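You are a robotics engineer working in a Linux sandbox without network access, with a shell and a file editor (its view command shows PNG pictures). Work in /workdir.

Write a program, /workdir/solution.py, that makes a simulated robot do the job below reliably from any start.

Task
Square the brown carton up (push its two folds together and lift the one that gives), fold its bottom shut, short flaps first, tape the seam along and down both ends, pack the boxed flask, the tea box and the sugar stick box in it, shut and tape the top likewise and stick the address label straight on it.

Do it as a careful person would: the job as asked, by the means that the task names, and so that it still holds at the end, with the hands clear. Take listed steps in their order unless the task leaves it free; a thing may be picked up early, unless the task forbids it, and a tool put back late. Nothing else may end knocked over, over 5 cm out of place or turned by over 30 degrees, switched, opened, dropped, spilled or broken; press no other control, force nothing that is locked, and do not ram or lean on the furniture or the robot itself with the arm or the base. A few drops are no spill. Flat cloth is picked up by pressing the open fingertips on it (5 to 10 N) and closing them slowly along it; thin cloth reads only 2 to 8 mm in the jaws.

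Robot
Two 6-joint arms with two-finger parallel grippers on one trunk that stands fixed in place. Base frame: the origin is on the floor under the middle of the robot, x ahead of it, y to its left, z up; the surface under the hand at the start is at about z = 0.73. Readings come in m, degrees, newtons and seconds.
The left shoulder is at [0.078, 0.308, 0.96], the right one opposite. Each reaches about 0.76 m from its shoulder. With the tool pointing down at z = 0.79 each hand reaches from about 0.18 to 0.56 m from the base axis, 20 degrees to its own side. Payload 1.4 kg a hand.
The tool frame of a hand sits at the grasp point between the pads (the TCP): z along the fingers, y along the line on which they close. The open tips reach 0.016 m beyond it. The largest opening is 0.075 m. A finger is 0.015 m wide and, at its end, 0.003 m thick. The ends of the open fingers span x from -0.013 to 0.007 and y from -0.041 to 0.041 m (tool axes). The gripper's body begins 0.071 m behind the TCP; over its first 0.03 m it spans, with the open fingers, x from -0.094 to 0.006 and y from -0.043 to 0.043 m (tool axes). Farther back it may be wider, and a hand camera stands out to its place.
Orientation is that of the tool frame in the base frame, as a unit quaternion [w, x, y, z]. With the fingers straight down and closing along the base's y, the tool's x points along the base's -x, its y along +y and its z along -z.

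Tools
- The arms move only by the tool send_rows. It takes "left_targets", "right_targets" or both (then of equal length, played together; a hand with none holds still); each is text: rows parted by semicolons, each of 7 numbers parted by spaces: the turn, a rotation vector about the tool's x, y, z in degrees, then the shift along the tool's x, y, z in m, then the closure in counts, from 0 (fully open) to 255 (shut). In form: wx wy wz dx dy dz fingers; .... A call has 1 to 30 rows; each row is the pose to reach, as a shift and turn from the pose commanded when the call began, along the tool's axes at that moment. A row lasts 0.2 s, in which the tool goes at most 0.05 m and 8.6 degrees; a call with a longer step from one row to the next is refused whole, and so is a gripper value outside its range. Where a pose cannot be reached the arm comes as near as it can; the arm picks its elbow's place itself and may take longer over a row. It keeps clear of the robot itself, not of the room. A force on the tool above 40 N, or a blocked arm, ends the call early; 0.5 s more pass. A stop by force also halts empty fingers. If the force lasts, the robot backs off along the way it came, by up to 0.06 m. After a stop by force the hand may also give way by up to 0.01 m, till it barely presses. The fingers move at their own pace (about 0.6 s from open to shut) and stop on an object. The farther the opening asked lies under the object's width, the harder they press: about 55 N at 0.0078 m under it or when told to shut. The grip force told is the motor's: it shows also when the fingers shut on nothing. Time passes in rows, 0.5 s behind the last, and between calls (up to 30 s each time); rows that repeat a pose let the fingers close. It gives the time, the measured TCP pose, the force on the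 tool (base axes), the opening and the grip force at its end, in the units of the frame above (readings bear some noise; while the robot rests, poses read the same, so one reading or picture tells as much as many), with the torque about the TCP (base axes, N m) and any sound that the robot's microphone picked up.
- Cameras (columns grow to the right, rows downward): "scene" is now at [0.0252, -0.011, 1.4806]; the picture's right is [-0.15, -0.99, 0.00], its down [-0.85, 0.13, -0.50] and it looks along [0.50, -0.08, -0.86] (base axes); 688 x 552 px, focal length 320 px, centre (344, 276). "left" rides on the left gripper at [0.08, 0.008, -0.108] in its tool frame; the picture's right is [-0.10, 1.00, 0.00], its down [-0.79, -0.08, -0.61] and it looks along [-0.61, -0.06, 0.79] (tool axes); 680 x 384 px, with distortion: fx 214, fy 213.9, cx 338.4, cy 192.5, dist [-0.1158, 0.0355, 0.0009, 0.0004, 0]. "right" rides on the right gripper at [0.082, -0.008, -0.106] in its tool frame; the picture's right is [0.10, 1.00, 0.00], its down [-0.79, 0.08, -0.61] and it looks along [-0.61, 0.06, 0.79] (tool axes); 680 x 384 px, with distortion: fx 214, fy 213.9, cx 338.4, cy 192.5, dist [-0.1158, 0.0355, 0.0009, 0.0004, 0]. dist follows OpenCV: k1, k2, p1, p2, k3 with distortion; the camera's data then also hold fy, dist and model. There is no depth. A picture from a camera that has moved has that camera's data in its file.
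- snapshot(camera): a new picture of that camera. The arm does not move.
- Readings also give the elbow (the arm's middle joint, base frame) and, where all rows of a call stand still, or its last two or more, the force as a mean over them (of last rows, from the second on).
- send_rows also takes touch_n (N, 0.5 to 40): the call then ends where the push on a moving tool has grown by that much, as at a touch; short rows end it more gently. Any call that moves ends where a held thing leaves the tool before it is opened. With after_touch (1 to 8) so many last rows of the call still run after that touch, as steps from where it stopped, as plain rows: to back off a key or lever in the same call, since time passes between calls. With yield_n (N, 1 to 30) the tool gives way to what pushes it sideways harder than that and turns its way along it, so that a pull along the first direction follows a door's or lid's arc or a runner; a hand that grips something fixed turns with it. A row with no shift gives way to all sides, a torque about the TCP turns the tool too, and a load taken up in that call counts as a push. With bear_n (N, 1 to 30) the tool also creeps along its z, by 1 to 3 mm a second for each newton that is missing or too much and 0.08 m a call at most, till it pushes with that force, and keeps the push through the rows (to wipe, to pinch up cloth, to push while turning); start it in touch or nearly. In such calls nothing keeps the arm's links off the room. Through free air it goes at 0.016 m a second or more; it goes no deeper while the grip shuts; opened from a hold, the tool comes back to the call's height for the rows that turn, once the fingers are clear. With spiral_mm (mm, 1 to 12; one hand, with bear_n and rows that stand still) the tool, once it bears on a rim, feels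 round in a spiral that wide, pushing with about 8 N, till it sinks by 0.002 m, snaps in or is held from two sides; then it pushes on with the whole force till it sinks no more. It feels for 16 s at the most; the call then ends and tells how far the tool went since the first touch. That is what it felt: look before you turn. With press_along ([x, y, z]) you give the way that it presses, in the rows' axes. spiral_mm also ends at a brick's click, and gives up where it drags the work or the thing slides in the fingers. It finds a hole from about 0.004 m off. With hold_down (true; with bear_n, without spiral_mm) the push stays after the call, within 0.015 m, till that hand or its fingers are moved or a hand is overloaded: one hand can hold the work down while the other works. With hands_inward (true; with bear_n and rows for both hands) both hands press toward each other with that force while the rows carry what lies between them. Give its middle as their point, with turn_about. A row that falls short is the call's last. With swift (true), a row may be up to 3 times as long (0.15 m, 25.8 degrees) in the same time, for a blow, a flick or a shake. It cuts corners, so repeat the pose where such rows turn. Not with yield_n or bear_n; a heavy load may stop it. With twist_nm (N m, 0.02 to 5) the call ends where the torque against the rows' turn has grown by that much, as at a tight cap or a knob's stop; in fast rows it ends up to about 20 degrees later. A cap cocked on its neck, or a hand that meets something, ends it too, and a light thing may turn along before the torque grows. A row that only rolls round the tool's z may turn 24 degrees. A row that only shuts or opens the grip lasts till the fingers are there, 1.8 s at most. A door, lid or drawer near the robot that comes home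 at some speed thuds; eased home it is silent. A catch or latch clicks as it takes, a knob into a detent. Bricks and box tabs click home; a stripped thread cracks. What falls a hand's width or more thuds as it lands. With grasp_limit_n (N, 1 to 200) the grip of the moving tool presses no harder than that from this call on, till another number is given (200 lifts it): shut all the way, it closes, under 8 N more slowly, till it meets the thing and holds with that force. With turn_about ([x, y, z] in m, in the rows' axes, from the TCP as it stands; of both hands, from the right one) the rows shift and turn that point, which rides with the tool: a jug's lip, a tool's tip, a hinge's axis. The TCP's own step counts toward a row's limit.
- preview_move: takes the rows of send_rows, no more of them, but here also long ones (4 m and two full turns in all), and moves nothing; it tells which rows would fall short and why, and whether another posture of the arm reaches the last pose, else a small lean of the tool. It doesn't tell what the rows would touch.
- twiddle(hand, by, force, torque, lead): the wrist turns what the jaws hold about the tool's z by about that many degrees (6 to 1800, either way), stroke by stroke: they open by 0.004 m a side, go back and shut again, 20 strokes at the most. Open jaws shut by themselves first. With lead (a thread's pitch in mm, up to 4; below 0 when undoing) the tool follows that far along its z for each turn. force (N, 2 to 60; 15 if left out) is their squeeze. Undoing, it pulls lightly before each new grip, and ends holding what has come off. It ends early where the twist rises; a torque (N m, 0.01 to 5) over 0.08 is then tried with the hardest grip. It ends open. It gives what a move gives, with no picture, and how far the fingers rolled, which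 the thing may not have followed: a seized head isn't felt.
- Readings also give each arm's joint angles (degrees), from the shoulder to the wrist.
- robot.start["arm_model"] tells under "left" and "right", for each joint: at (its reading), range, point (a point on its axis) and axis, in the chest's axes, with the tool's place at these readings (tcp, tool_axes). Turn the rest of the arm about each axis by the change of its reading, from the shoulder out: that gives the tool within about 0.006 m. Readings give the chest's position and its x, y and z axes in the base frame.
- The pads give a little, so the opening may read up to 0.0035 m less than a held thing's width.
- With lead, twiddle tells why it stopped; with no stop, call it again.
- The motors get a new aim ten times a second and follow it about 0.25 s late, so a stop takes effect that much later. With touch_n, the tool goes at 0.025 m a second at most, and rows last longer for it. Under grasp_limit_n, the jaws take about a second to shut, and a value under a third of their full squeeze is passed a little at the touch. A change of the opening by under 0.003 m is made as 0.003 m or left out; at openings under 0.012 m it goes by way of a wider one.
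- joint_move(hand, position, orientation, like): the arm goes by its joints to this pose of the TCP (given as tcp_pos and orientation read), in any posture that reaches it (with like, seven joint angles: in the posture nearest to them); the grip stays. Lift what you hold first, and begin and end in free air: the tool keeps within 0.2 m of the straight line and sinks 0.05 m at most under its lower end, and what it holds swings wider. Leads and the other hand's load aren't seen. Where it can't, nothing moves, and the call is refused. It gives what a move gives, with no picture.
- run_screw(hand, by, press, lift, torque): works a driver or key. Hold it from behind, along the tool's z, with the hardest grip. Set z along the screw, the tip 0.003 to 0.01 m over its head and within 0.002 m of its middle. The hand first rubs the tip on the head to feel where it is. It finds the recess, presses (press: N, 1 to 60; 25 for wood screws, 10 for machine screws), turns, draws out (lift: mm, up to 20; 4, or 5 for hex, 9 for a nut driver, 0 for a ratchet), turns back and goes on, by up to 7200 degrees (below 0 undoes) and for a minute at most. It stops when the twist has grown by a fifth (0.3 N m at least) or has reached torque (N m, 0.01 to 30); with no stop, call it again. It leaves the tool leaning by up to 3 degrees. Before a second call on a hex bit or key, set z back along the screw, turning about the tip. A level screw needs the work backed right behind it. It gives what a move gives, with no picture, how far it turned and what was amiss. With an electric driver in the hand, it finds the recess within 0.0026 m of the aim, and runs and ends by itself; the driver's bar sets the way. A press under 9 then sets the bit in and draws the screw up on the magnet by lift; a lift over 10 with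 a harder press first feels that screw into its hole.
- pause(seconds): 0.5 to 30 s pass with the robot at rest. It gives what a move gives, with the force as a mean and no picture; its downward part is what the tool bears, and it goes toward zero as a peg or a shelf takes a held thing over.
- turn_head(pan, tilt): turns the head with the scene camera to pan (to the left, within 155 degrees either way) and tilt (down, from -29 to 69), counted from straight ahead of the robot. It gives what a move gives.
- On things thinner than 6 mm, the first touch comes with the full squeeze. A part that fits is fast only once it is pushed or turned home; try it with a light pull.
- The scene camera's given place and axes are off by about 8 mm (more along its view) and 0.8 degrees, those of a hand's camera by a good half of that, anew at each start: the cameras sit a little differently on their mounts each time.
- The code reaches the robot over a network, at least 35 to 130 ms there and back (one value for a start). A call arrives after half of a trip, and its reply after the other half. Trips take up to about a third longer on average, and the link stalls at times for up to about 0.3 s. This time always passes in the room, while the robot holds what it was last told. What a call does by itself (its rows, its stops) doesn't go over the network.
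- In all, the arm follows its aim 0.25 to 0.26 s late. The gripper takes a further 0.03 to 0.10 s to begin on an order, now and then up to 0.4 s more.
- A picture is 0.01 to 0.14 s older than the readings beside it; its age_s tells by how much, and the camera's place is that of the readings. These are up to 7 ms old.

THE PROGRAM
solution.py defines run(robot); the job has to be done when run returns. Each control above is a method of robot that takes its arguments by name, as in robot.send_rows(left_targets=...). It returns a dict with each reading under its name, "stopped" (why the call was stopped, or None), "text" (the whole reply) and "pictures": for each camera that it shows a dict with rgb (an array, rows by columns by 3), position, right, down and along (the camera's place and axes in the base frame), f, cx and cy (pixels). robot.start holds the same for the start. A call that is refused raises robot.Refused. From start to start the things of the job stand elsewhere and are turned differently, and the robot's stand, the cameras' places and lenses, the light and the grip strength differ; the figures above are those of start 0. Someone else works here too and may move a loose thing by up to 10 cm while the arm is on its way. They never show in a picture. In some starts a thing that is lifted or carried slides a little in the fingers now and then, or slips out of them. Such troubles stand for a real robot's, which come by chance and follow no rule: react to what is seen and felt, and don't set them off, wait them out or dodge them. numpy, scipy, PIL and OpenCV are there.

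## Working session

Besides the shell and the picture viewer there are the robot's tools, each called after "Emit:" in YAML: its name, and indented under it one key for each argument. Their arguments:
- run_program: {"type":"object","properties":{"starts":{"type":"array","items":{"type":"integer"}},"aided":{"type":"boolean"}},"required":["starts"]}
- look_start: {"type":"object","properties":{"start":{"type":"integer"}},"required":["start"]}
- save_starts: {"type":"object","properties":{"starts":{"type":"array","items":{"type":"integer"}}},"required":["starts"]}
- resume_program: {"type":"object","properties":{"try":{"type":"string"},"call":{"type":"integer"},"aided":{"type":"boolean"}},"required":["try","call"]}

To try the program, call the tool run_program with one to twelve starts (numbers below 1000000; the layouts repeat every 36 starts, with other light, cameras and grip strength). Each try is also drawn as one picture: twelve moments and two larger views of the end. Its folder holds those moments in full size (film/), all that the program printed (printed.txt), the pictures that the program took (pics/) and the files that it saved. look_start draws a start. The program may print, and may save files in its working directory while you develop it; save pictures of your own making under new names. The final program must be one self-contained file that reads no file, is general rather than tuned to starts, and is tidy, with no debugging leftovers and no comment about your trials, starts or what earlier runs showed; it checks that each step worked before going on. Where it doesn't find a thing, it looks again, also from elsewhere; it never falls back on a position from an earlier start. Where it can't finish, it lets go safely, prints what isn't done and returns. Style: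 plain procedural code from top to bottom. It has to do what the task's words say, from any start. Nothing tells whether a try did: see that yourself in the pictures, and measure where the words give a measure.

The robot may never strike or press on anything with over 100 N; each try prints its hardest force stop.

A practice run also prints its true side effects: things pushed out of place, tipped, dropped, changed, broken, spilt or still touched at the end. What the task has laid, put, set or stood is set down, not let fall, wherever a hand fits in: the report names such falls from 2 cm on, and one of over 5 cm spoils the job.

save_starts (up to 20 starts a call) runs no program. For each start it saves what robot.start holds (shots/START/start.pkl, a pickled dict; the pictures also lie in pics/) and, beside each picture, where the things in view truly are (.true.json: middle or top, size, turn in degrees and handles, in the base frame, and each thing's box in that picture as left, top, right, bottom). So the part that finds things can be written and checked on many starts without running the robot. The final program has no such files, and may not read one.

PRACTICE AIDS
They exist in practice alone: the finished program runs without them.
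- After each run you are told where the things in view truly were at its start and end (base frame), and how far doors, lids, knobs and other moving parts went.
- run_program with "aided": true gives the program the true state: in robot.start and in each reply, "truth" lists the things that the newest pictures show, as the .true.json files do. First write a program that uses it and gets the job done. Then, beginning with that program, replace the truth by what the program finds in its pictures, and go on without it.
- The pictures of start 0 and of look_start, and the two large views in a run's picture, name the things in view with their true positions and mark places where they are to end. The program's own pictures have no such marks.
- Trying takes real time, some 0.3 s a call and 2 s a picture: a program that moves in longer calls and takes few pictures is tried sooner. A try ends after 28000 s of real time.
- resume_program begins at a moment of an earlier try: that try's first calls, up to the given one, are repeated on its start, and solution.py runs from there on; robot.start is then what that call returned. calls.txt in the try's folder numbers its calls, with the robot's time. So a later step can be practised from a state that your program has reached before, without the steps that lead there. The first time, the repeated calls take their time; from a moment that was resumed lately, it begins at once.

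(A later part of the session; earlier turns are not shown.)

```bash
cd /workdir; wc -l src/*.py; cat src/1_arm.py
```

```text
  426 src/1_arm.py
  475 src/2_vision.py
  148 src/3_things.py
  194 src/4_erect.py
  363 src/5_close.py
   67 src/6_pack.py
   83 src/7_label.py
  137 src/8_plan.py
   63 src/9_run.py
 1956 total
"""Sets up a flat carton, tapes its bottom, packs three boxes, tapes its top and labels it.

Lengths are in metres, angles in degrees, forces in newtons, all in the robot's base frame unless said otherwise.
"""
import re

import cv2
import numpy as np
from scipy.ndimage import map_coordinates
from scipy.spatial.transform import Rotation

X, Y, Z = np.eye(3)
TABLE = 0.73
HANDS = ("left", "right")
SIDE = {"left": 1.0, "right": -1.0}
CHANCE = np.random.default_rng(0)

STATE = {}   # the robot, its last reply and what has been learnt about the cameras and the table
ARMS = {}    # for each hand: its calibration, the way it was last sent to and what it holds
THINGS = {}  # for each thing on the table: the middle of its footprint, its yaw and its size
PLAN = {}    # for each stage of the job: the place on the table at which the arms can do it
DONE = set()


class Trouble(Exception):
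    """A step did not work."""


def check(worked, complaint):
    if not worked:
        raise Trouble(complaint)


# ---------------------------------------------------------------- geometry

def cos(degrees):
    return np.cos(np.radians(degrees))


def sin(degrees):
    return np.sin(np.radians(degrees))


def heading(degrees):
    return np.array([cos(degrees), sin(degrees), 0.0])


def wrap(degrees, period=360):
    return (degrees + period / 2) % period - period / 2


def turn(axis, degrees):
    x, y, z = axis
    cross = np.array([[0, -z, y], [z, 0, -x], [-y, x, 0]])
    angle = np.radians(degrees)[..., None, None]
    return np.eye(3) + np.sin(angle) * cross + (1 - np.cos(angle)) * (cross @ cross)


def rotvec(axes):
    return Rotation.from_matrix(axes).as_rotvec(degrees=True)


def tool(yaw, pitch, roll=0.0):
    """Axes of a tool that points along `yaw`, `pitch` below the level, with its camera underneath."""
    return turn(Z, yaw) @ turn(Y, pitch - 90) @ np.diag([-1.0, 1, -1]) @ turn(Z, roll)


def on_table(x, y):
    return np.array([x, y, TABLE])


def block(centre, size):
    return np.array([[x, y, z] for x in (-0.5, 0.5) for y in (-0.5, 0.5) for z in (-0.5, 0.5)]) * size + centre


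def posed(parts, x, y, yaw):
    axes = turn(Z, yaw)
    return [on_table(x, y) + part @ axes.T for part in parts]


def blend(one, other, part):
    """The place, a middle and a yaw, part of the way from one to another."""
    return one[0] + (other[0] - one[0]) * part, one[1] + (other[1] - one[1]) * part


def apart(one, other):
    """How far two places differ, with a degree counted as two millimetres."""
    return np.hypot(np.linalg.norm((one[0] - other[0])[:2]), 0.002 * wrap(one[1] - other[1], 180))


def gap(one, other):
    """The gap between the footprints of two things; negative where they overlap."""
    sides = [turn(Z, yaw)[:2, :2] for _, yaw, _ in (one, other)]
    normals = np.hstack(sides).T
    extent = sum(np.abs(normals @ axes) @ np.asarray(thing[2][:2]) / 2 for axes, thing in zip(sides, (one, other)))
    return (np.abs(normals @ (one[0] - other[0])[:2]) - extent).max()


# ---------------------------------------------------------------- the arms

LIMITS = np.array([[-148, 173], [-88, 118], [2, 175], [-88, 88], [2, 178], [-118, 118]], float)
SAFE_LIMITS = LIMITS + [[0, 0], [0, 0], [18, 0], [0, 0], [0, 0], [0, 0]]
STIFFNESS = np.array([80.0, 80, 80, 10, 10, 10])
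FELL_SHORT = " hand out of reach, approached as far as the arm can"
TIP = np.array([0, 0, 0.016])
WIDE = 0.075
HAND_BALLS = np.array([[-0.003, 0, 0.006, 0.011], [-0.01, 0, -0.018, 0.02], [-0.02, 0, -0.042, 0.03], [-0.058, 0, -0.052, 0.028],
                       [-0.015, 0.025, -0.08, 0.026], [-0.015, -0.025, -0.08, 0.026], [-0.072, 0.025, -0.08, 0.026],
                       [-0.072, -0.025, -0.08, 0.026], [-0.044, 0, -0.12, 0.038], [-0.044, 0, -0.165, 0.04],
                       [0.08, 0, -0.108, 0.022], [0.035, 0, -0.11, 0.015]])
TRUNK = [(on_table(0.04, 0), 0, (0.24, 0.86, 0.15)), (on_table(0, 0), 0, (0.14, 0.14, 0.8))]


def root(hand):
    return np.array([0.06, 0.3 * SIDE[hand], 0.96]) + ARMS[hand]["shift"]


def forward(hand, q):
    """Shoulder, elbow, wrist, wrist centre and TCP at these joint angles, and the tool's axes."""
    s, q = -SIDE[hand], np.transpose(q)
    r1 = turn(Z, s * q[0])
    r2 = r1 @ turn(Y, q[1])
    r3 = r2 @ turn(Y, q[2] - 90)
    r4 = r3 @ turn(Y, q[3] - 90)
    r6 = r4 @ turn(X, -s * (q[4] - 90)) @ turn(Z, -s * q[5])
    links = [r1 @ [0.02, 0, 0], r2 @ [0, 0, 0.264], r3 @ [0.245, 0, 0.06], r4 @ [0, 0, -0.074], r6 @ [-0.044, 0, -0.1663]]
    return root(hand) + np.cumsum(links, axis=0), r6 @ np.diag([-1.0, 1, -1])


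def inverse(hand, p, R):
    """Joint angles for this pose, and how many degrees (or millimetres of stretch) are left to the arm's limits."""
    s = -SIDE[hand]
    wrist = p - R @ [0.044, 0, 0.1663] - root(hand)
    yaw = np.degrees(np.arctan2(wrist[1], wrist[0]))
    local = turn(Z, -yaw) @ R @ np.diag([-1.0, 1, -1])
    pitch = wrap(np.degrees(np.arctan2(local[2, 2], -local[0, 2])) - 90) + 90
    side = np.degrees(np.arcsin(np.clip(-local[1, 2], -1, 1)))
    a = np.hypot(wrist[0], wrist[1]) - 0.02 - 0.074 * cos(pitch)
    b = wrist[2] + 0.074 * sin(pitch)
    d, upper, lower = np.hypot(a, b), 0.264, np.hypot(0.245, 0.06)
    q2 = 90 - np.degrees(np.arctan2(b, a) + np.arccos(np.clip((upper ** 2 + d ** 2 - lower ** 2) / (2 * upper * d), -1, 1)))
    q3 = np.degrees(np.arccos(np.clip((d ** 2 - upper ** 2 - lower ** 2) / (2 * upper * lower), -1, 1)) + np.arctan2(0.06, 0.245))
    roll = (turn(Y, pitch - 90) @ turn(X, side)).T @ local
    q = np.array([s * yaw, q2, q3, pitch - q2 - q3 + 90, 90 - s * side, -s * np.degrees(np.arctan2(roll[1, 0], roll[0, 0]))])
    return q, min(spare(hand, q), (upper + lower - d) * 1000)


def spare(hand, q):
    read = q - ARMS[hand]["offset"]
    return min((read - LIMITS[:, 0]).min(), (LIMITS[:, 1] - read).min())


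def wind_up(hand, q, wrench):
    """How far the soft joints give while the hand exerts this force and torque."""
    if not wrench.any():
        return np.zeros(6)
    points, R = forward(hand, q)
    s = -SIDE[hand]
    across = turn(Z, s * q[0]) @ Y
    ahead = turn(Z, s * q[0]) @ turn(Y, q[1] + q[2] + q[3] - 180) @ X
    axes = np.array([s * Z, across, across, across, -s * ahead, s * R[:, 2]])
    levers = points[4] - np.vstack([root(hand), points[[0, 1, 2, 3, 3]]])
    return np.degrees((np.cross(axes, levers) @ wrench[:3] + axes @ wrench[3:]) / STIFFNESS)


def way(p, R, width=None, push=(0, 0, 0), at=None, twist=(0, 0, 0)):
    """A true pose of the TCP, the opening, and what the hand exerts there: `push` at the point `at`, and `twist`."""
    p, push = np.array(p, float), np.array(push, float)
    return p, R, width, np.r_[push, twist + np.cross(np.zeros(3) if at is None else at - p, push)]


def read_pose(hand):
    w, x, y, z = STATE["last"][hand + "_orientation"]
    return np.array(STATE["last"][hand + "_tcp_pos"]), Rotation.from_quat([x, y, z, w]).as_matrix()


def joints(hand):
    p, R = read_pose(hand)
    return inverse(hand, p + ARMS[hand]["shift"], R)[0] + ARMS[hand]["offset"]


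def pose(hand):
    points, R = forward(hand, joints(hand))
    return points[4], R


def point_of(hand, spot):
    p, R = pose(hand)
    return p + R @ spot


def lag(hand):
    """How far the TCP is from where it was sent."""
    return pose(hand)[0] - ARMS[hand]["way"][0]


def skew(hand):
    """By how much the tool is turned from where it was sent."""
    return np.linalg.norm(rotvec(pose(hand)[1] @ ARMS[hand]["way"][1].T))


def opening(hand):
    return STATE["last"][hand + "_opening"]


def command(hand, p, R, wrench):
    """The pose to send so that the soft arm truly stands at (p, R) while it exerts the wrench."""
    q, margin = inverse(hand, p, R)
    check(margin > -25, "the %s arm doesn't reach" % hand)
    points, axes = forward(hand, np.clip(q - ARMS[hand]["offset"] + ARMS[hand]["trim"] + wind_up(hand, q, wrench), *SAFE_LIMITS.T))
    return points[4] - ARMS[hand]["shift"], axes


def trim(*hands):
    """From now on, aims further by what the joints lag behind."""
    for hand in hands:
        behind = inverse(hand, *ARMS[hand]["way"][:2])[0] - joints(hand)
        ARMS[hand]["trim"] = np.clip(ARMS[hand]["trim"] + behind, -3, 3)


def untrim(*hands):
    for hand in hands:
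        ARMS[hand]["trim"] = np.zeros(6)


def rows_for(paths, speed, spin):
    """Rows that take the hands along their paths: the number of the way that each leads to, and each hand's aim."""
    rows, aims = [], {hand: ARMS[hand]["aim"] for hand in paths}
    for k, ways in enumerate(zip(*paths.values())):
        legs = {}
        for hand, (p, R, _, wrench) in zip(paths, ways):
            (p0, R0), (p1, R1) = aims[hand], command(hand, p, R, wrench)
            legs[hand], aims[hand] = (p0, R0, p1 - p0, rotvec(R0.T @ R1)), (p1, R1)
        seconds = max(max(np.linalg.norm(shift) / speed, np.linalg.norm(swing) / spin) for _, _, shift, swing in legs.values())
        count = max(1, int(np.ceil(seconds / 0.2 - 1e-6)))
        for part in np.arange(1, count + 1) / count:
            rows.append((k, {hand: (p0 + shift * part, R0 @ Rotation.from_rotvec(swing * part, degrees=True).as_matrix())
                             for hand, (p0, R0, shift, swing) in legs.items()}))
    return rows


def follow(paths, speed=0.2, spin=40.0, **options):
    """Plays equally long lists of ways for the given hands, together. A way that falls short is left for the next one."""
    paths = {hand: [(p, R, ARMS[hand]["way"][2] if width is None else width, wrench) for p, R, width, wrench in path] for hand, path in paths.items()}
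    rows = rows_for(paths, speed, spin)
    while rows:
        count = int(np.ceil(len(rows) / np.ceil(len(rows) / 30)))
        chunk, rows, texts = rows[:count], rows[count:], {}
        for hand, path in paths.items():
            p0, R0 = ARMS[hand]["aim"]
            texts[hand + "_targets"] = "; ".join("%.3f %.3f %.3f %.5f %.5f %.5f %d" % (
                *rotvec(R0.T @ aims[hand][1]), *(R0.T @ (aims[hand][0] - p0)), round(255 * (1 - path[k][2] / WIDE))) for k, aims in chunk)
        STATE["last"] = STATE["robot"].send_rows(**texts, **options)
        short = {hand: re.match(r"row (\d+)", STATE["last"].get(hand + FELL_SHORT, "")) for hand in paths}
        k, aims = chunk[min([int(found[1]) for found in short.values() if found] + [count]) - 1]
        for hand, path in paths.items():
            ARMS[hand].update(way=path[k], aim=aims[hand])
        if STATE["last"]["stopped"]:
            resume_after_stop(paths)
            raise Trouble(STATE["last"]["stopped"])
        if any(short.values()):
            for hand in paths:
                if short[hand]:
                    ARMS[hand].update(aim=command(hand, *pose(hand), paths[hand][k][3]), adrift=True)
                paths[hand] = paths[hand][k + 1:]
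            rows = rows_for(paths, speed, spin)


def settle(hand):
    """After a stop or a short row the hand's aim is known only roughly. A joint move, in free air, sets it anew."""
    p, R = ARMS[hand]["aim"]
    STATE["last"] = STATE["robot"].joint_move(hand=hand, position=p.tolist(), orientation=np.roll(Rotation.from_matrix(R).as_quat(), 1).tolist(),
                                              like=list(STATE["last"][hand + "_joint angles"]))
    ARMS[hand]["adrift"] = False


def resume_after_stop(moving):
    """A stop leaves both hands limp where they stand."""
    for hand in HANDS:
        ARMS[hand].update(aim=read_pose(hand), adrift=True)
        if "(%s hand): the held thing left" % hand in STATE["last"]["stopped"]:
            ARMS[hand]["held"] = []
        if hand in moving:
            ARMS[hand]["way"] = way(*pose(hand), ARMS[hand]["way"][2])
            untrim(hand)


def move(hand, *path, **options):
    follow({hand: path}, **options)


def both(*makers, **options):
    follow({hand: [make(hand) for make in makers] for hand in HANDS}, **options)


def body(hand, q, width, held):
    """Middles and radii of balls that cover the forearm, the hand and what it holds."""
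    (_, elbow, wrist, centre, tcp), R = forward(hand, q)
    ahead = np.cross(centre - wrist, turn(Z, -SIDE[hand] * np.transpose(q)[0]) @ Y)
    spread = np.array([0, width / 2, 0, 0])
    balls = np.vstack([HAND_BALLS[:3] + spread, HAND_BALLS[:3] - spread, HAND_BALLS[3:], *held])
    arm = [np.linspace(elbow, wrist, 6, axis=-2), np.linspace(centre, centre + 0.6 * ahead, 2, axis=-2)]
    middles = np.concatenate(arm + [tcp[..., None, :] + balls[:, :3] @ np.swapaxes(R, -1, -2)], axis=-2)
    return middles, np.r_[np.full(8, 0.042), balls[:, 3]]


def present_body(hand):
    return body(hand, joints(hand), opening(hand), ARMS[hand]["held"])


def room(middles, radii, things):
    """How far balls keep from the trunk and from the things."""
    gaps = []
    for centre, yaw, size in TRUNK + list(things):
        d = np.abs((middles - centre) @ turn(Z, yaw)) - np.multiply(size, (0.5, 0.5, 1))
        gaps.append(np.linalg.norm(np.maximum(d, 0), axis=-1) + np.minimum(d.max(-1), 0))
    return (np.min(gaps, axis=0) - radii).min(-1)


def obstacles(*but):
    """The things, with the sloping leaflet as three steps."""
    things = [thing for name, thing in THINGS.items() if name not in but + ("leaflet",)]
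    if "leaflet" in THINGS:
        centre, yaw, (depth, width, height) = THINGS["leaflet"]
        things += [(centre, yaw, (depth * (1 - k / 3), width, height * (k + 1) / 3)) for k in range(3)]
    return things


def route(hand, start, end):
    """Joint angles to pass so that the arm keeps clear of the table, the things and the other arm."""
    others, sizes = present_body("left" if hand == "right" else "right")
    things, ends = obstacles(), np.array([start, end])

    def clearance(q):
        middles, radii = body(hand, q, ARMS[hand]["way"][2], ARMS[hand]["held"])
        between = (np.linalg.norm(middles[..., None, :] - others, axis=-1) - sizes).min(-1) - 0.01
        return np.minimum(room(middles, radii, things), (np.minimum(between, middles[..., 2] - TABLE) - radii).min(-1))

    tight = clearance(ends)

    def free(a, b):
        q = np.linspace(a, b, int(np.abs(b - a).max() / 2.5) + 2)
        need = np.minimum((tight + 0.001 * np.abs(q[:, None] - ends).max(-1)).min(-1), 0.03) - 0.003
        return (clearance(q) >= need).all()

    trees = [[[start]], [[end]]]
    for k in range(2000):
        ours, theirs = trees[k % 2], trees[1 - k % 2]
        target = np.clip(ends[k % 2] + CHANCE.normal(size=6) * CHANCE.uniform(10, 50), LIMITS[:, 0] + [8, 8, 25, 8, 8, 8], LIMITS[:, 1] - 8)
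        path = min(ours, key=lambda branch: np.linalg.norm(branch[-1] - target))
        if k > 0:
            step = path[-1] + (target - path[-1]) * min(1, 30 / np.linalg.norm(target - path[-1]))
            if not free(path[-1], step):
                continue
            path = path + [step]
            ours.append(path)
        other = min(theirs, key=lambda branch: np.linalg.norm(branch[-1] - path[-1]))
        if free(path[-1], other[-1]):
            path = other + path[::-1] if k % 2 else path + other[::-1]
            short = []
            while len(path) > 1:
                path = path[next(i for i in range(len(path) - 1, 0, -1) if i == 1 or free(path[0], path[i])):]
                short.append(path[0])
            return short
    raise Trouble("the %s arm finds no free way" % hand)


def travel(hand, goal):
    """Takes a hand through free air to a way."""
    p, R, width, wrench = ARMS[hand]["way"]
    if goal[2] is not None:
        width = goal[2]
        ARMS[hand]["way"] = p, R, width, wrench
    q = [inverse(hand, p, R)[0]]
    for via in route(hand, q[0], inverse(hand, *goal[:2])[0]):
        q += list(np.linspace(q[-1], via, int(np.abs(via - q[-1]).max() * 2) + 2)[1:])
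    points, axes = forward(hand, np.array(q))
    steps = np.maximum(np.linalg.norm(np.diff(points[4], axis=0), axis=1) / 0.036,
                       np.linalg.norm(rotvec(np.swapaxes(axes[:-1], 1, 2) @ axes[1:]), axis=1) / 7.2)
    rows = np.flatnonzero(np.diff(np.floor(np.cumsum(steps)))) + 1
    untrim(hand)
    move(hand, *[(points[4][i], axes[i], width, wrench) for i in rows], goal, speed=0.23, spin=42)
    check(np.linalg.norm(lag(hand)) < 0.04, "the %s hand doesn't get there" % hand)
    if ARMS[hand]["adrift"]:
        settle(hand)


def resting(hand):
    """A way aside, out of the scene camera's view of the table."""
    return way([0.2, 0.56 * SIDE[hand], 1.02], tool(45 * SIDE[hand], 70), WIDE)


def at_rest(hand):
    return np.linalg.norm(pose(hand)[0] - resting(hand)[0]) < 0.03


def rest(*hands):
    for hand in hands:
        if not at_rest(hand):
            check(not ARMS[hand]["held"], "the %s hand isn't free" % hand)
            travel(hand, resting(hand))


def arms_apart(left, right):
    """How far the arms keep from each other in the postures that they are sent to for these ways."""
    bodies = []
    for hand, (p, R, width, wrench) in zip(HANDS, (left, right)):
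        q = inverse(hand, p, R)[0]
        bodies.append(body(hand, q + wind_up(hand, q, wrench), width, ()))
    (middles, radii), (others, sizes) = bodies
    return (np.linalg.norm(middles[:, None] - others, axis=-1) - radii[:, None] - sizes).min()


def ease(hand, ways, things, held=()):
    """How well ways suit the arm's reach and the room between the things: 1 is ample, below 0 they don't fit."""
    worst = 1.0
    for p, R, width, wrench in ways:
        q, margin = inverse(hand, p, R)
        if margin < 0:
            return margin / 10
        middles, radii = body(hand, q, width, held)
        camera = (p + R @ HAND_BALLS[10, :3])[2] - HAND_BALLS[10, 3] - TABLE
        worst = min(worst, margin / 10, spare(hand, q + wind_up(hand, q, wrench)) / 10, min(room(middles, radii, things), camera) / 0.02)
    return worst
```

```bash
cd /workdir; cat src/5_close.py
```

```text
# ---------------------------------------------------------------- folding the flaps

# A `box` is the middle of the standing carton's rim and its yaw. Places on it are counted along the seam toward the hand's
# own end, across it toward the far wall, and up from the rim.
LAST = 72


def at_box(hand, box, place, toe, lean, spin=0, width=0.0, spot=(0.003, 0, 0.016), push=(0, 0, 0), twist=0.0):
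    """The hand's `spot` at a place on the box; the tool points down, toed toward the middle and leant toward the far wall."""
    centre, yaw = box
    axes = np.column_stack([SIDE[hand] * heading(yaw + 90), heading(yaw), Z])
    R = turn(Z, yaw) @ turn(Y, -lean) @ turn(X, -SIDE[hand] * toe) @ tool(spin, 90)
    point = centre + axes @ place
    return way(point - R @ spot, R, width, axes @ push, point, -twist * heading(yaw + 90))


def on_short_flap(hand, box, up, width, pull=0.0):
    return at_box(hand, box, (0.1218, -0.01, up), 0, 35, 0, width, push=(pull, 0, 0))


def behind_short_flap(hand, box, angle, radius, push=0.0, off=0.004):
    """The inner finger on the outside of a short flap that is folded by `angle`."""
    place = (0.1218 + off * cos(angle) - radius * sin(angle), -0.01, radius * cos(angle) + off * sin(angle) - 0.0045)
    return at_box(hand, box, place, 0, 35, 0, WIDE, (0.003, -SIDE[hand] * 0.0395, 0.016), (-push * cos(angle), 0, -push * sin(angle)))


def on_long_flap(box, side, angle, width=0.0, down=4.0, twist=0.45, out=0.0, rise=0.0):
    """The left hand pinching the end of the far (1) or near (-1) long flap, which is folded by `angle`."""
    place = (0.09 + out, side * (0.085 - 0.062 * sin(angle) + 0.002 * cos(angle)), 0.062 * cos(angle) + 0.002 * sin(angle) + rise)
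    return at_box("left", box, place, 68 if side > 0 else 62, side * angle, -90, width, push=(0, 0, -down), twist=side * twist)


def edge_on(box, place, toe, lean, down=0.0, back=0.0):
    """The right hand with the long edge of its shut fingers underneath, along the seam."""
    return at_box("right", box, place, toe, lean, -90, spot=(-0.013, 0, 0.016), push=(0, -back, -down))


def on_far_flap(box, up, down=0.0):
    return edge_on(box, (0.01, 0.022, up), 32, np.interp(up, (0.02, 0.1), (0, 12)), down, 0.2 * down)


def across(box, up, down=0.0, along=-0.02):
    """The right hand's long edge across the seam."""
    R, seam = tool(box[1], 46), box[0] + (0.004 + up) * Z + along * heading(box[1] + 90)
    return way(seam + 0.035 * heading(box[1]) - R @ [-0.013, 0, 0.016], R, 0.0, -down * Z, seam)


def astride(box, up, down=0.0, out=0.0, brace=0.0):
    """The left hand with a fingertip on each long flap."""
    return at_box("left", box, (0.095 + out, 0, up), 45, 0, -90, 0.044, (0.007, 0, 0.016), (-brace, 0, -down))


def pinching_ease(box, things):
    return min(ease(hand, [on_short_flap(hand, box, 0.125, 0.06), on_short_flap(hand, box, 0.055, 0, 3)], things) for hand in HANDS)


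def folding_ease(box, things):
    short = [[on_short_flap(hand, box, 0.125, 0.06), behind_short_flap(hand, box, 0, 0.11, 0, 0.02), behind_short_flap(hand, box, 115, 0.054, 7)] for hand in HANDS]
    left = [on_long_flap(box, 1, 0, 0.06, 0, 0, 0.06, 0.03), on_long_flap(box, 1, LAST), on_long_flap(box, -1, LAST)]
    right = [edge_on(box, (-0.058, -0.02, 0.12), 38, 15), edge_on(box, (-0.058, -0.036, -0.016), 38, 3, 5), on_far_flap(box, 0.006, 8)]
    return min(ease("left", short[0] + left, things), ease("right", short[1] + right, things))


def bend(flaps, angle):
    """Notes how far flaps, by their numbers, have been folded at the most."""
    STATE["bent"][flaps] = np.maximum(STATE["bent"][flaps], angle)


def square_by_short_flaps(box, goal):
    """Pulls the carton square between both hands and sets it in place."""
    def pinch(box, *stage):
        return lambda hand: on_short_flap(hand, box, *stage)

    for hand in HANDS:
        travel(hand, pinch(box, 0.125, 0.06)(hand))
    confirm_carton()
    both(pinch(box, 0.11, 0.06), pinch(box, 0.055, 0.06), speed=0.08)
    both(pinch(box, 0.055, 0), grasp_limit_n=15)
    check(all(opening(hand) > 0.0015 for hand in HANDS), "a short flap isn't in the jaws")
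    both(*[pinch(blend(box, goal, part), 0.057, 0, 3) for part in (0.25, 0.5, 0.75, 1)], speed=0.07, spin=25)
    note_carton(STATE["form"], goal)
    both(pinch(goal, 0.057, 0), pinch(goal, 0.057, 0.04), pinch(goal, 0.057, 0.04), pinch(goal, 0.105, 0.04), speed=0.08)


def fold_short_flaps():
    """Folds the short flaps past level, so that they stay mostly down."""
    form, box = STATE["form"], find_carton()

    def fold(*stage):
        return lambda hand: behind_short_flap(hand, box, *stage)

    if not STATE["bent"].any():
        square_by_short_flaps(box, on_rim(form, PLAN["shut " + form]))
        box = on_rim(form, PLAN["shut " + form])
    else:
        for hand in HANDS:
            travel(hand, fold(0, 0.115, 0, 0.02)(hand))
    both(fold(0, 0.115, 0, 0.02), fold(0, 0.072, 0, 0.02), speed=0.1)
    bend([0, 2], 90)
    both(*[fold(angle, 0.068, 3) for angle in (0, 15, 30)], fold(45, 0.068, 3.5), fold(60, 0.063, 4), fold(75, 0.056, 5), fold(90, 0.052, 5), speed=0.06)
    both(fold(125 if form == "bottom up" else 115, 0.054, 7), speed=0.05)
    check(all(lag(hand)[2] < 0.025 for hand in HANDS), "a short flap doesn't go down")
    bend([0, 2], 118)
    both(fold(90, 0.052, 2), fold(60, 0.06), fold(18, 0.13), speed=0.08)
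    note_carton(form, box, sprung_back())


def roll_long_flap(box, side, angles, out=0.0):
    move("left", *[on_long_flap(box, side, angle, 0, 2 if side < 0 and angle < 50 else 4, out=out) for angle in angles], speed=0.05, spin=20)
    bend([2 + side], angles[-1] - skew("left"))
    check(skew("left") < 15, "a long flap doesn't go down")


def fold_long_flaps():
    """Rolls the far flap over the short ones while the right hand holds these down, then the near one. The left hand keeps hold of that."""
    form, box, (_, near, _, far) = STATE["form"], find_carton(), sprung_back()
    travel("left", on_long_flap(box, 1, far, 0.06, 0, 0, 0.06, 0.03))
    travel("right", edge_on(box, (-0.058, -0.02, 0.12), 38, 15) if near < 15 else edge_on(box, (0.01, -0.02, 0.12), 34, 12))
    confirm_carton()
    if near < 15:
        move("right", edge_on(box, (-0.05, -0.03, 0.08), 42, 6), edge_on(box, (-0.05, -0.036, 0.06), 46, 3), speed=0.08, grasp_limit_n=200)
        trim("right")
        move("right", edge_on(box, (-0.066, -0.036, 0.045), 48, 3), edge_on(box, (-0.066, -0.036, 0.01), 40, 3, 3),
             edge_on(box, (-0.058, -0.036, -0.016), 38, 3, 5), speed=0.05)
        check(lag("right")[2] < 0.015, "the short flaps don't go down")
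    move("left", on_long_flap(box, 1, far, 0.06, 0, 0, 0.05, 0.01), on_long_flap(box, 1, far, 0.06, 0, 0), speed=0.06)
    move("left", on_long_flap(box, 1, far, 0, 0, 0), grasp_limit_n=50)
    check(opening("left") > 0.0012, "the far flap isn't in the jaws")
    roll_long_flap(box, 1, np.linspace(far, 52, 5)[1:])
    untrim("right")
    if near < 15:
        move("right", edge_on(box, (-0.04, -0.036, 0.06), 38, 6), edge_on(box, (0.01, -0.02, 0.11), 34, 12), speed=0.08)
    roll_long_flap(box, 1, (55, 64, LAST))
    move("right", on_far_flap(box, 0.1), on_far_flap(box, 0.04), speed=0.1)
    follow({"right": [on_far_flap(box, 0.022), on_far_flap(box, 0.016, 7)],
            "left": [on_long_flap(box, 1, LAST), on_long_flap(box, 1, LAST, 0, 1, 0.1)]}, speed=0.05)
    move("left", *[on_long_flap(box, 1, LAST, 0.014, 0, 0, out) for out in (0, 0, 0.06)], speed=0.08)
    move("right", on_far_flap(box, 0.006, 8), speed=0.05)
    bend([3], 90)
    box = find_carton((90, near, 90, 86))
    move("left", on_long_flap(box, 1, 0, 0.06, 0, 0, 0.06, 0.02), on_long_flap(box, -1, near, 0.06, 0, 0, 0.06, 0.01),
         on_long_flap(box, -1, near, 0.06, 0, 0, -0.005), speed=0.1)
    move("left", on_long_flap(box, -1, near, 0, 0, 0, -0.005), grasp_limit_n=50)
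    check(opening("left") > 0.0012, "the near flap isn't in the jaws")
    roll_long_flap(box, -1, np.linspace(near, LAST, 7)[1:], -0.005)
    move("right", on_far_flap(box, 0.03, 2), edge_on(box, (0.1, 0, 0.13), 20, 25), speed=0.08)
    note_carton(form, box, (90, LAST, 90, 84))
    return box


def hold_shut(box):
    """Turns the carton by its near flap to where it is taped, and changes the left hand's hold to one on top of both flaps."""
    form = STATE["form"]
    goal = on_rim(form, PLAN["tape " + form])
    held = blend(box, goal, 1.07 if form == "upright" else 1)
    move("left", *[on_long_flap(blend(box, held, part), -1, LAST + 5, 0, 2) for part in np.linspace(0.1, 1, 10)], speed=0.06, spin=20)
    note_carton(form, goal, (90, LAST, 90, 84))
    box = find_carton()
    travel("right", across(box, 0.09))
    move("right", across(box, 0.03), speed=0.08, grasp_limit_n=200)
    trim("right")
    follow({"right": [across(box, 0.02), across(box, 0.016, 8)],
            "left": [on_long_flap(held, -1, LAST), on_long_flap(held, -1, LAST, 0, 1, 0.1)]}, speed=0.06)
    move("left", *[on_long_flap(held, -1, LAST, 0.014, 0, 0, 0, 0.005)] * 2, on_long_flap(held, -1, LAST, 0.014, 0, 0, 0.065, 0.025), speed=0.08)
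    move("right", across(box, 0, 13), speed=0.06)
    box = find_carton((90, 75, 90, 90))
    move("left", astride(box, 0.05, 0, 0.06), astride(box, 0.04), astride(box, 0.012), speed=0.1)
    follow({"left": [astride(box, 0.004), astride(box, 0.004, 15)], "right": [across(box, 0, 13), across(box, 0)]}, speed=0.05)
    bend([1], 90)
    untrim("right")
    move("right", across(box, 0.06), speed=0.1)
    rest("right")
    check(lag("left")[2] < 0.01, "the long flaps don't lie flat")
    return find_carton(SHUT)


# ---------------------------------------------------------------- taping

ROLLER = np.array([0.1415, -0.0505, 0.029])
WALL = 0.1355


def rolling(box, along, up, tilt, ahead=0.0, down=0.0, aside=0.0):
    """The gun upright with its roller over the seam, nose down but for `tilt`, pushing ahead along the seam and down."""
    centre, yaw = box
    forward_way = heading(yaw + 90)
    nose = -cos(tilt) * Z - sin(tilt) * forward_way
    axes = np.column_stack([nose, np.cross(-heading(yaw), nose), -heading(yaw)])
    roller = centre + along * forward_way + aside * heading(yaw) + (0.004 + up) * Z
    return holding(FOR_TAPING, roller - axes @ ROLLER, axes, push=ahead * forward_way - down * Z, at=ROLLER)


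def roller_on(box):
    """Where the roller is along the seam, beside it and over the shut flaps."""
    _, spot, grip = FOR_TAPING
    across, along, up = (point_of("right", (ROLLER - spot) @ grip) - box[0]) @ turn(Z, box[1])
    return along, across, up - 0.004


def steadying(box, up, down=0.0):
    """The left hand on the taped far flap, clear of the gun."""
    R, tip = tool(box[1] - 125, 55), box[0] + turn(Z, box[1]) @ [0.03, -0.015, 0.004 + up]
    return way(tip - R @ [-0.013, 0, 0.016], R, 0.0, -down * Z, tip)


def beside(box):
    return at_box("left", box, (0.1, 0.15, 0.06), 45, 0, -90)


def taping_ease(box, things):
    gun = [rolling(box, *stage) for stage in ((-0.17, -0.04, 0), (-WALL, -0.06, 0, 6), (0.02, 0.012, 20, 1, 6), (WALL, -0.06, 45, -6),
                                              (WALL, -0.06, 25, -6), (0.14, 0.01, 45), (0.16, 0.04, 15))]
    left = [on_long_flap(box, -1, LAST + 5), astride(box, 0.05, 0, 0.06), astride(box, 0.004, 16), beside(box), steadying(box, 0.05), steadying(box, 0, 15)]
    between = min(arms_apart(steadying(box, 0, 15), rolling(box, *stage)) for stage in ((0.1, 0.012, 42, 1, 6), (0.14, 0.01, 45, 1, 5)))
    return min(ease("right", gun, things, cover(FOR_TAPING)), ease("right", [across(box, 0.09), across(box, 0, 13)], things),
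               ease("left", left, things), (between - 0.02) / 0.03)


def roll(box, *stages, speed=0.05):
    """Takes the roller through stages and steers it back toward the seam. Tells whether tape was heard to unwind."""
    move("right", *[rolling(box, *stage, aside=STATE["aside"]) for stage in stages], speed=speed)
    STATE["aside"] = np.clip(STATE["aside"] - 0.6 * roller_on(box)[1], -0.015, 0.015)
    return "rip" in str(STATE["last"].get("heard"))


def start_strip(box):
    """Takes the gun and rolls it up the first end wall, while the left hand keeps the flaps shut. Returns where the roller met that wall."""
    for _ in range(4):
        try:
            pick_up("right", FOR_TAPING, THINGS["gun"][1])
            travel("right", rolling(box, -0.17, -0.04, 0))
            move("right", rolling(box, -0.155, -0.06, 0), speed=0.06)
            trim("right")
            STATE["aside"] = 0.0
            move("left", astride(box, 0.004, 16, 0, 2))
            heard = [roll(box, (-WALL, -0.06, 0), (-WALL, -0.06, 0, 6), speed=0.04)]
            wall = roller_on(box)[0]
            heard.append(roll(box, (wall, -0.025, 2, 6, -1.5), speed=0.04))
            if any(heard) or STATE["sealed"]:
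                return wall
            roll(box, (-WALL, -0.04, 0), (-0.17, -0.04, 0))
            raise Trouble("the tape doesn't take hold")
        except Trouble as trouble:
            print("starting the strip:", trouble)
            move("left", astride(box, 0.004, 15))
            let_go("right")
            rest("right")
            ready_gun()
    raise Trouble("the strip can't be started")


def mount_edge(box, wall):
    """Pushes the roller up the first wall till it slips over the edge, and sets it on the flaps."""
    for up in np.arange(-0.005, 0.04, 0.005):
        roll(box, (wall, up, 5, 5, -1.5), speed=0.04)
        if roller_on(box)[0] > wall + 0.014:
            break
    along, _, up = roller_on(box)
    along = max(along - 0.004, wall + 0.024)
    roll(box, (along, up, 8, 1, 1), (along, 0.012, 8, 0.5, 7), speed=0.06)
    return along


def run_strip(box, wall):
    """Rolls the strip on along the seam and down the other end wall, and cuts it."""
    along = mount_edge(box, wall)
    while along > wall - 0.01 and roller_on(box)[0] > wall + 0.02:
        along -= 0.006
        roll(box, (along, 0.012, 8, 0, 6))
    if roller_on(box)[2] < -0.005:
        roll(box, (wall, -0.025, 5), (wall, -0.025, 5, 5))
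        mount_edge(box, wall)
    roll(box, (-0.06, 0.012, 8, 1, 6))
    roll(box, (-0.02, 0.012, 10, 1, 7))
    check(roller_on(box)[2] > -0.012, "the roller isn't on the seam")
    move("left", astride(box, 0.004), astride(box, 0.04, 0, 0.02), beside(box), speed=0.1)
    for along, tilt in ((0.02, 20), (0.06, 32), (0.1, 42)):
        STATE["sealed"] |= roll(box, (along, 0.012, tilt, 1, 6), speed=0.06)
    move("left", steadying(box, 0.05), steadying(box, 0.01), speed=0.1)
    move("left", steadying(box, 0, 15), speed=0.08)
    while along < 0.17 and roller_on(box)[2] > -0.005:
        along += 0.01
        roll(box, (along, 0.01, 45, 1, 5))
    if roller_on(box)[2] <= -0.005:
        roll(box, (0.138, -0.025, 45), (WALL, -0.025, 45, -6))
        roll(box, (WALL, -0.008, 45, -6), speed=0.04)
        roll(box, (WALL, -0.06, 45, -6, 1), speed=0.04)
        roll(box, (WALL, -0.06, 25, -6), speed=0.04)
        roll(box, (0.145, -0.055, 27), (0.16, -0.03, 25), speed=0.06)
    roll(box, (0.16, 0.04, 15), speed=0.06)
    untrim("right")
    move("left", steadying(box, 0), steadying(box, 0.04), beside(box), speed=0.1)


def bare_length(view, box, path):
    """How much of a path over the carton, given along the seam and up from the rim at every 2 mm, shows bare card."""
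    points = box[0] + np.array([along * heading(box[1] + 90) + up * Z for along, up in path])
    warmth = (view["colour"][..., :2] @ BROWN) / np.dot(BROWN, BROWN)
    seam, *sides = [map_coordinates(warmth, project(view, points + aside * heading(box[1])).T[::-1], order=1) for aside in (0, -0.045, 0.045)]
    return 0.002 * ((np.min([seam, *sides], axis=0) > 0.7) & (seam < np.mean(sides, axis=0) + 0.2)).sum()


def before_first_wall(box):
    """A way from which the right hand's camera sees the end wall that faces away from the robot."""
    ways = [way(box[0] + turn(Z, box[1]) @ [aside, -0.23, up], tool(box[1] - 15, 35, -45), WIDE) for aside in (-0.05, -0.1, -0.15) for up in (0.01, 0.05)]
    return max(ways, key=lambda option: ease("right", [option], obstacles()))


def missing_tape():
    """How much of the seam and of the end walls' upper part is seen without tape."""
    box, down = find_carton(SHUT), np.arange(0, -0.04, -0.002)
    missing = bare_length(look(), box, [(along, 0.004) for along in np.arange(-0.135, 0.1235, 0.002)] + [(0.1235, up) for up in down])
    travel("right", before_first_wall(box))
    missing += bare_length(look("right"), box, [(-0.1235, up) for up in down])
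    rest("right")
    return missing


def ready_gun():
    """Lays the gun so that it can be taken with the hand's camera toward its nose."""
    survey("gun")
    for _ in range(3):
        if grasp_ease("right", FOR_TAPING, THINGS["gun"], obstacles("gun")) < 0.3 or apart(THINGS["gun"], PLAN["gun"]) > 0.08:
            shift_gun(PLAN["gun"])
            rest("right")
            survey("gun")


def hold_sealed():
    """Sets the left hand on flaps that a strip with gaps already holds."""
    form = STATE["form"]
    box = slide_to(PLAN["tape " + form])
    travel("left", astride(box, 0.04))
    move("left", astride(box, 0.004), astride(box, 0.004, 15), speed=0.06)
    return find_carton(SHUT)


def shut_and_tape(end):
    prepare("gun")
    ready_gun()
    if STATE["bent"].max() < 100:
        fold_short_flaps()
    box = hold_sealed() if STATE["sealed"] else hold_shut(fold_long_flaps())
    run_strip(box, start_strip(box))
    put_down("right", PLAN["gun"])
    rest(*HANDS)
    STATE["strips"] += 1
    missing = missing_tape()
    check(missing < 0.009 * STATE["strips"], "the tape has a gap")
    DONE.add(end + " taped")
    if end == "bottom":
        STATE.update(bent=np.zeros(4), sealed=False, strips=0)


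def return_gun():
    survey("gun")
    shift_gun(STATE["gun place"])
    rest("right")
    survey("gun")
    check(apart(THINGS["gun"], STATE["gun place"]) < 0.03, "the gun isn't back in its place")
    DONE.add("gun back")
```

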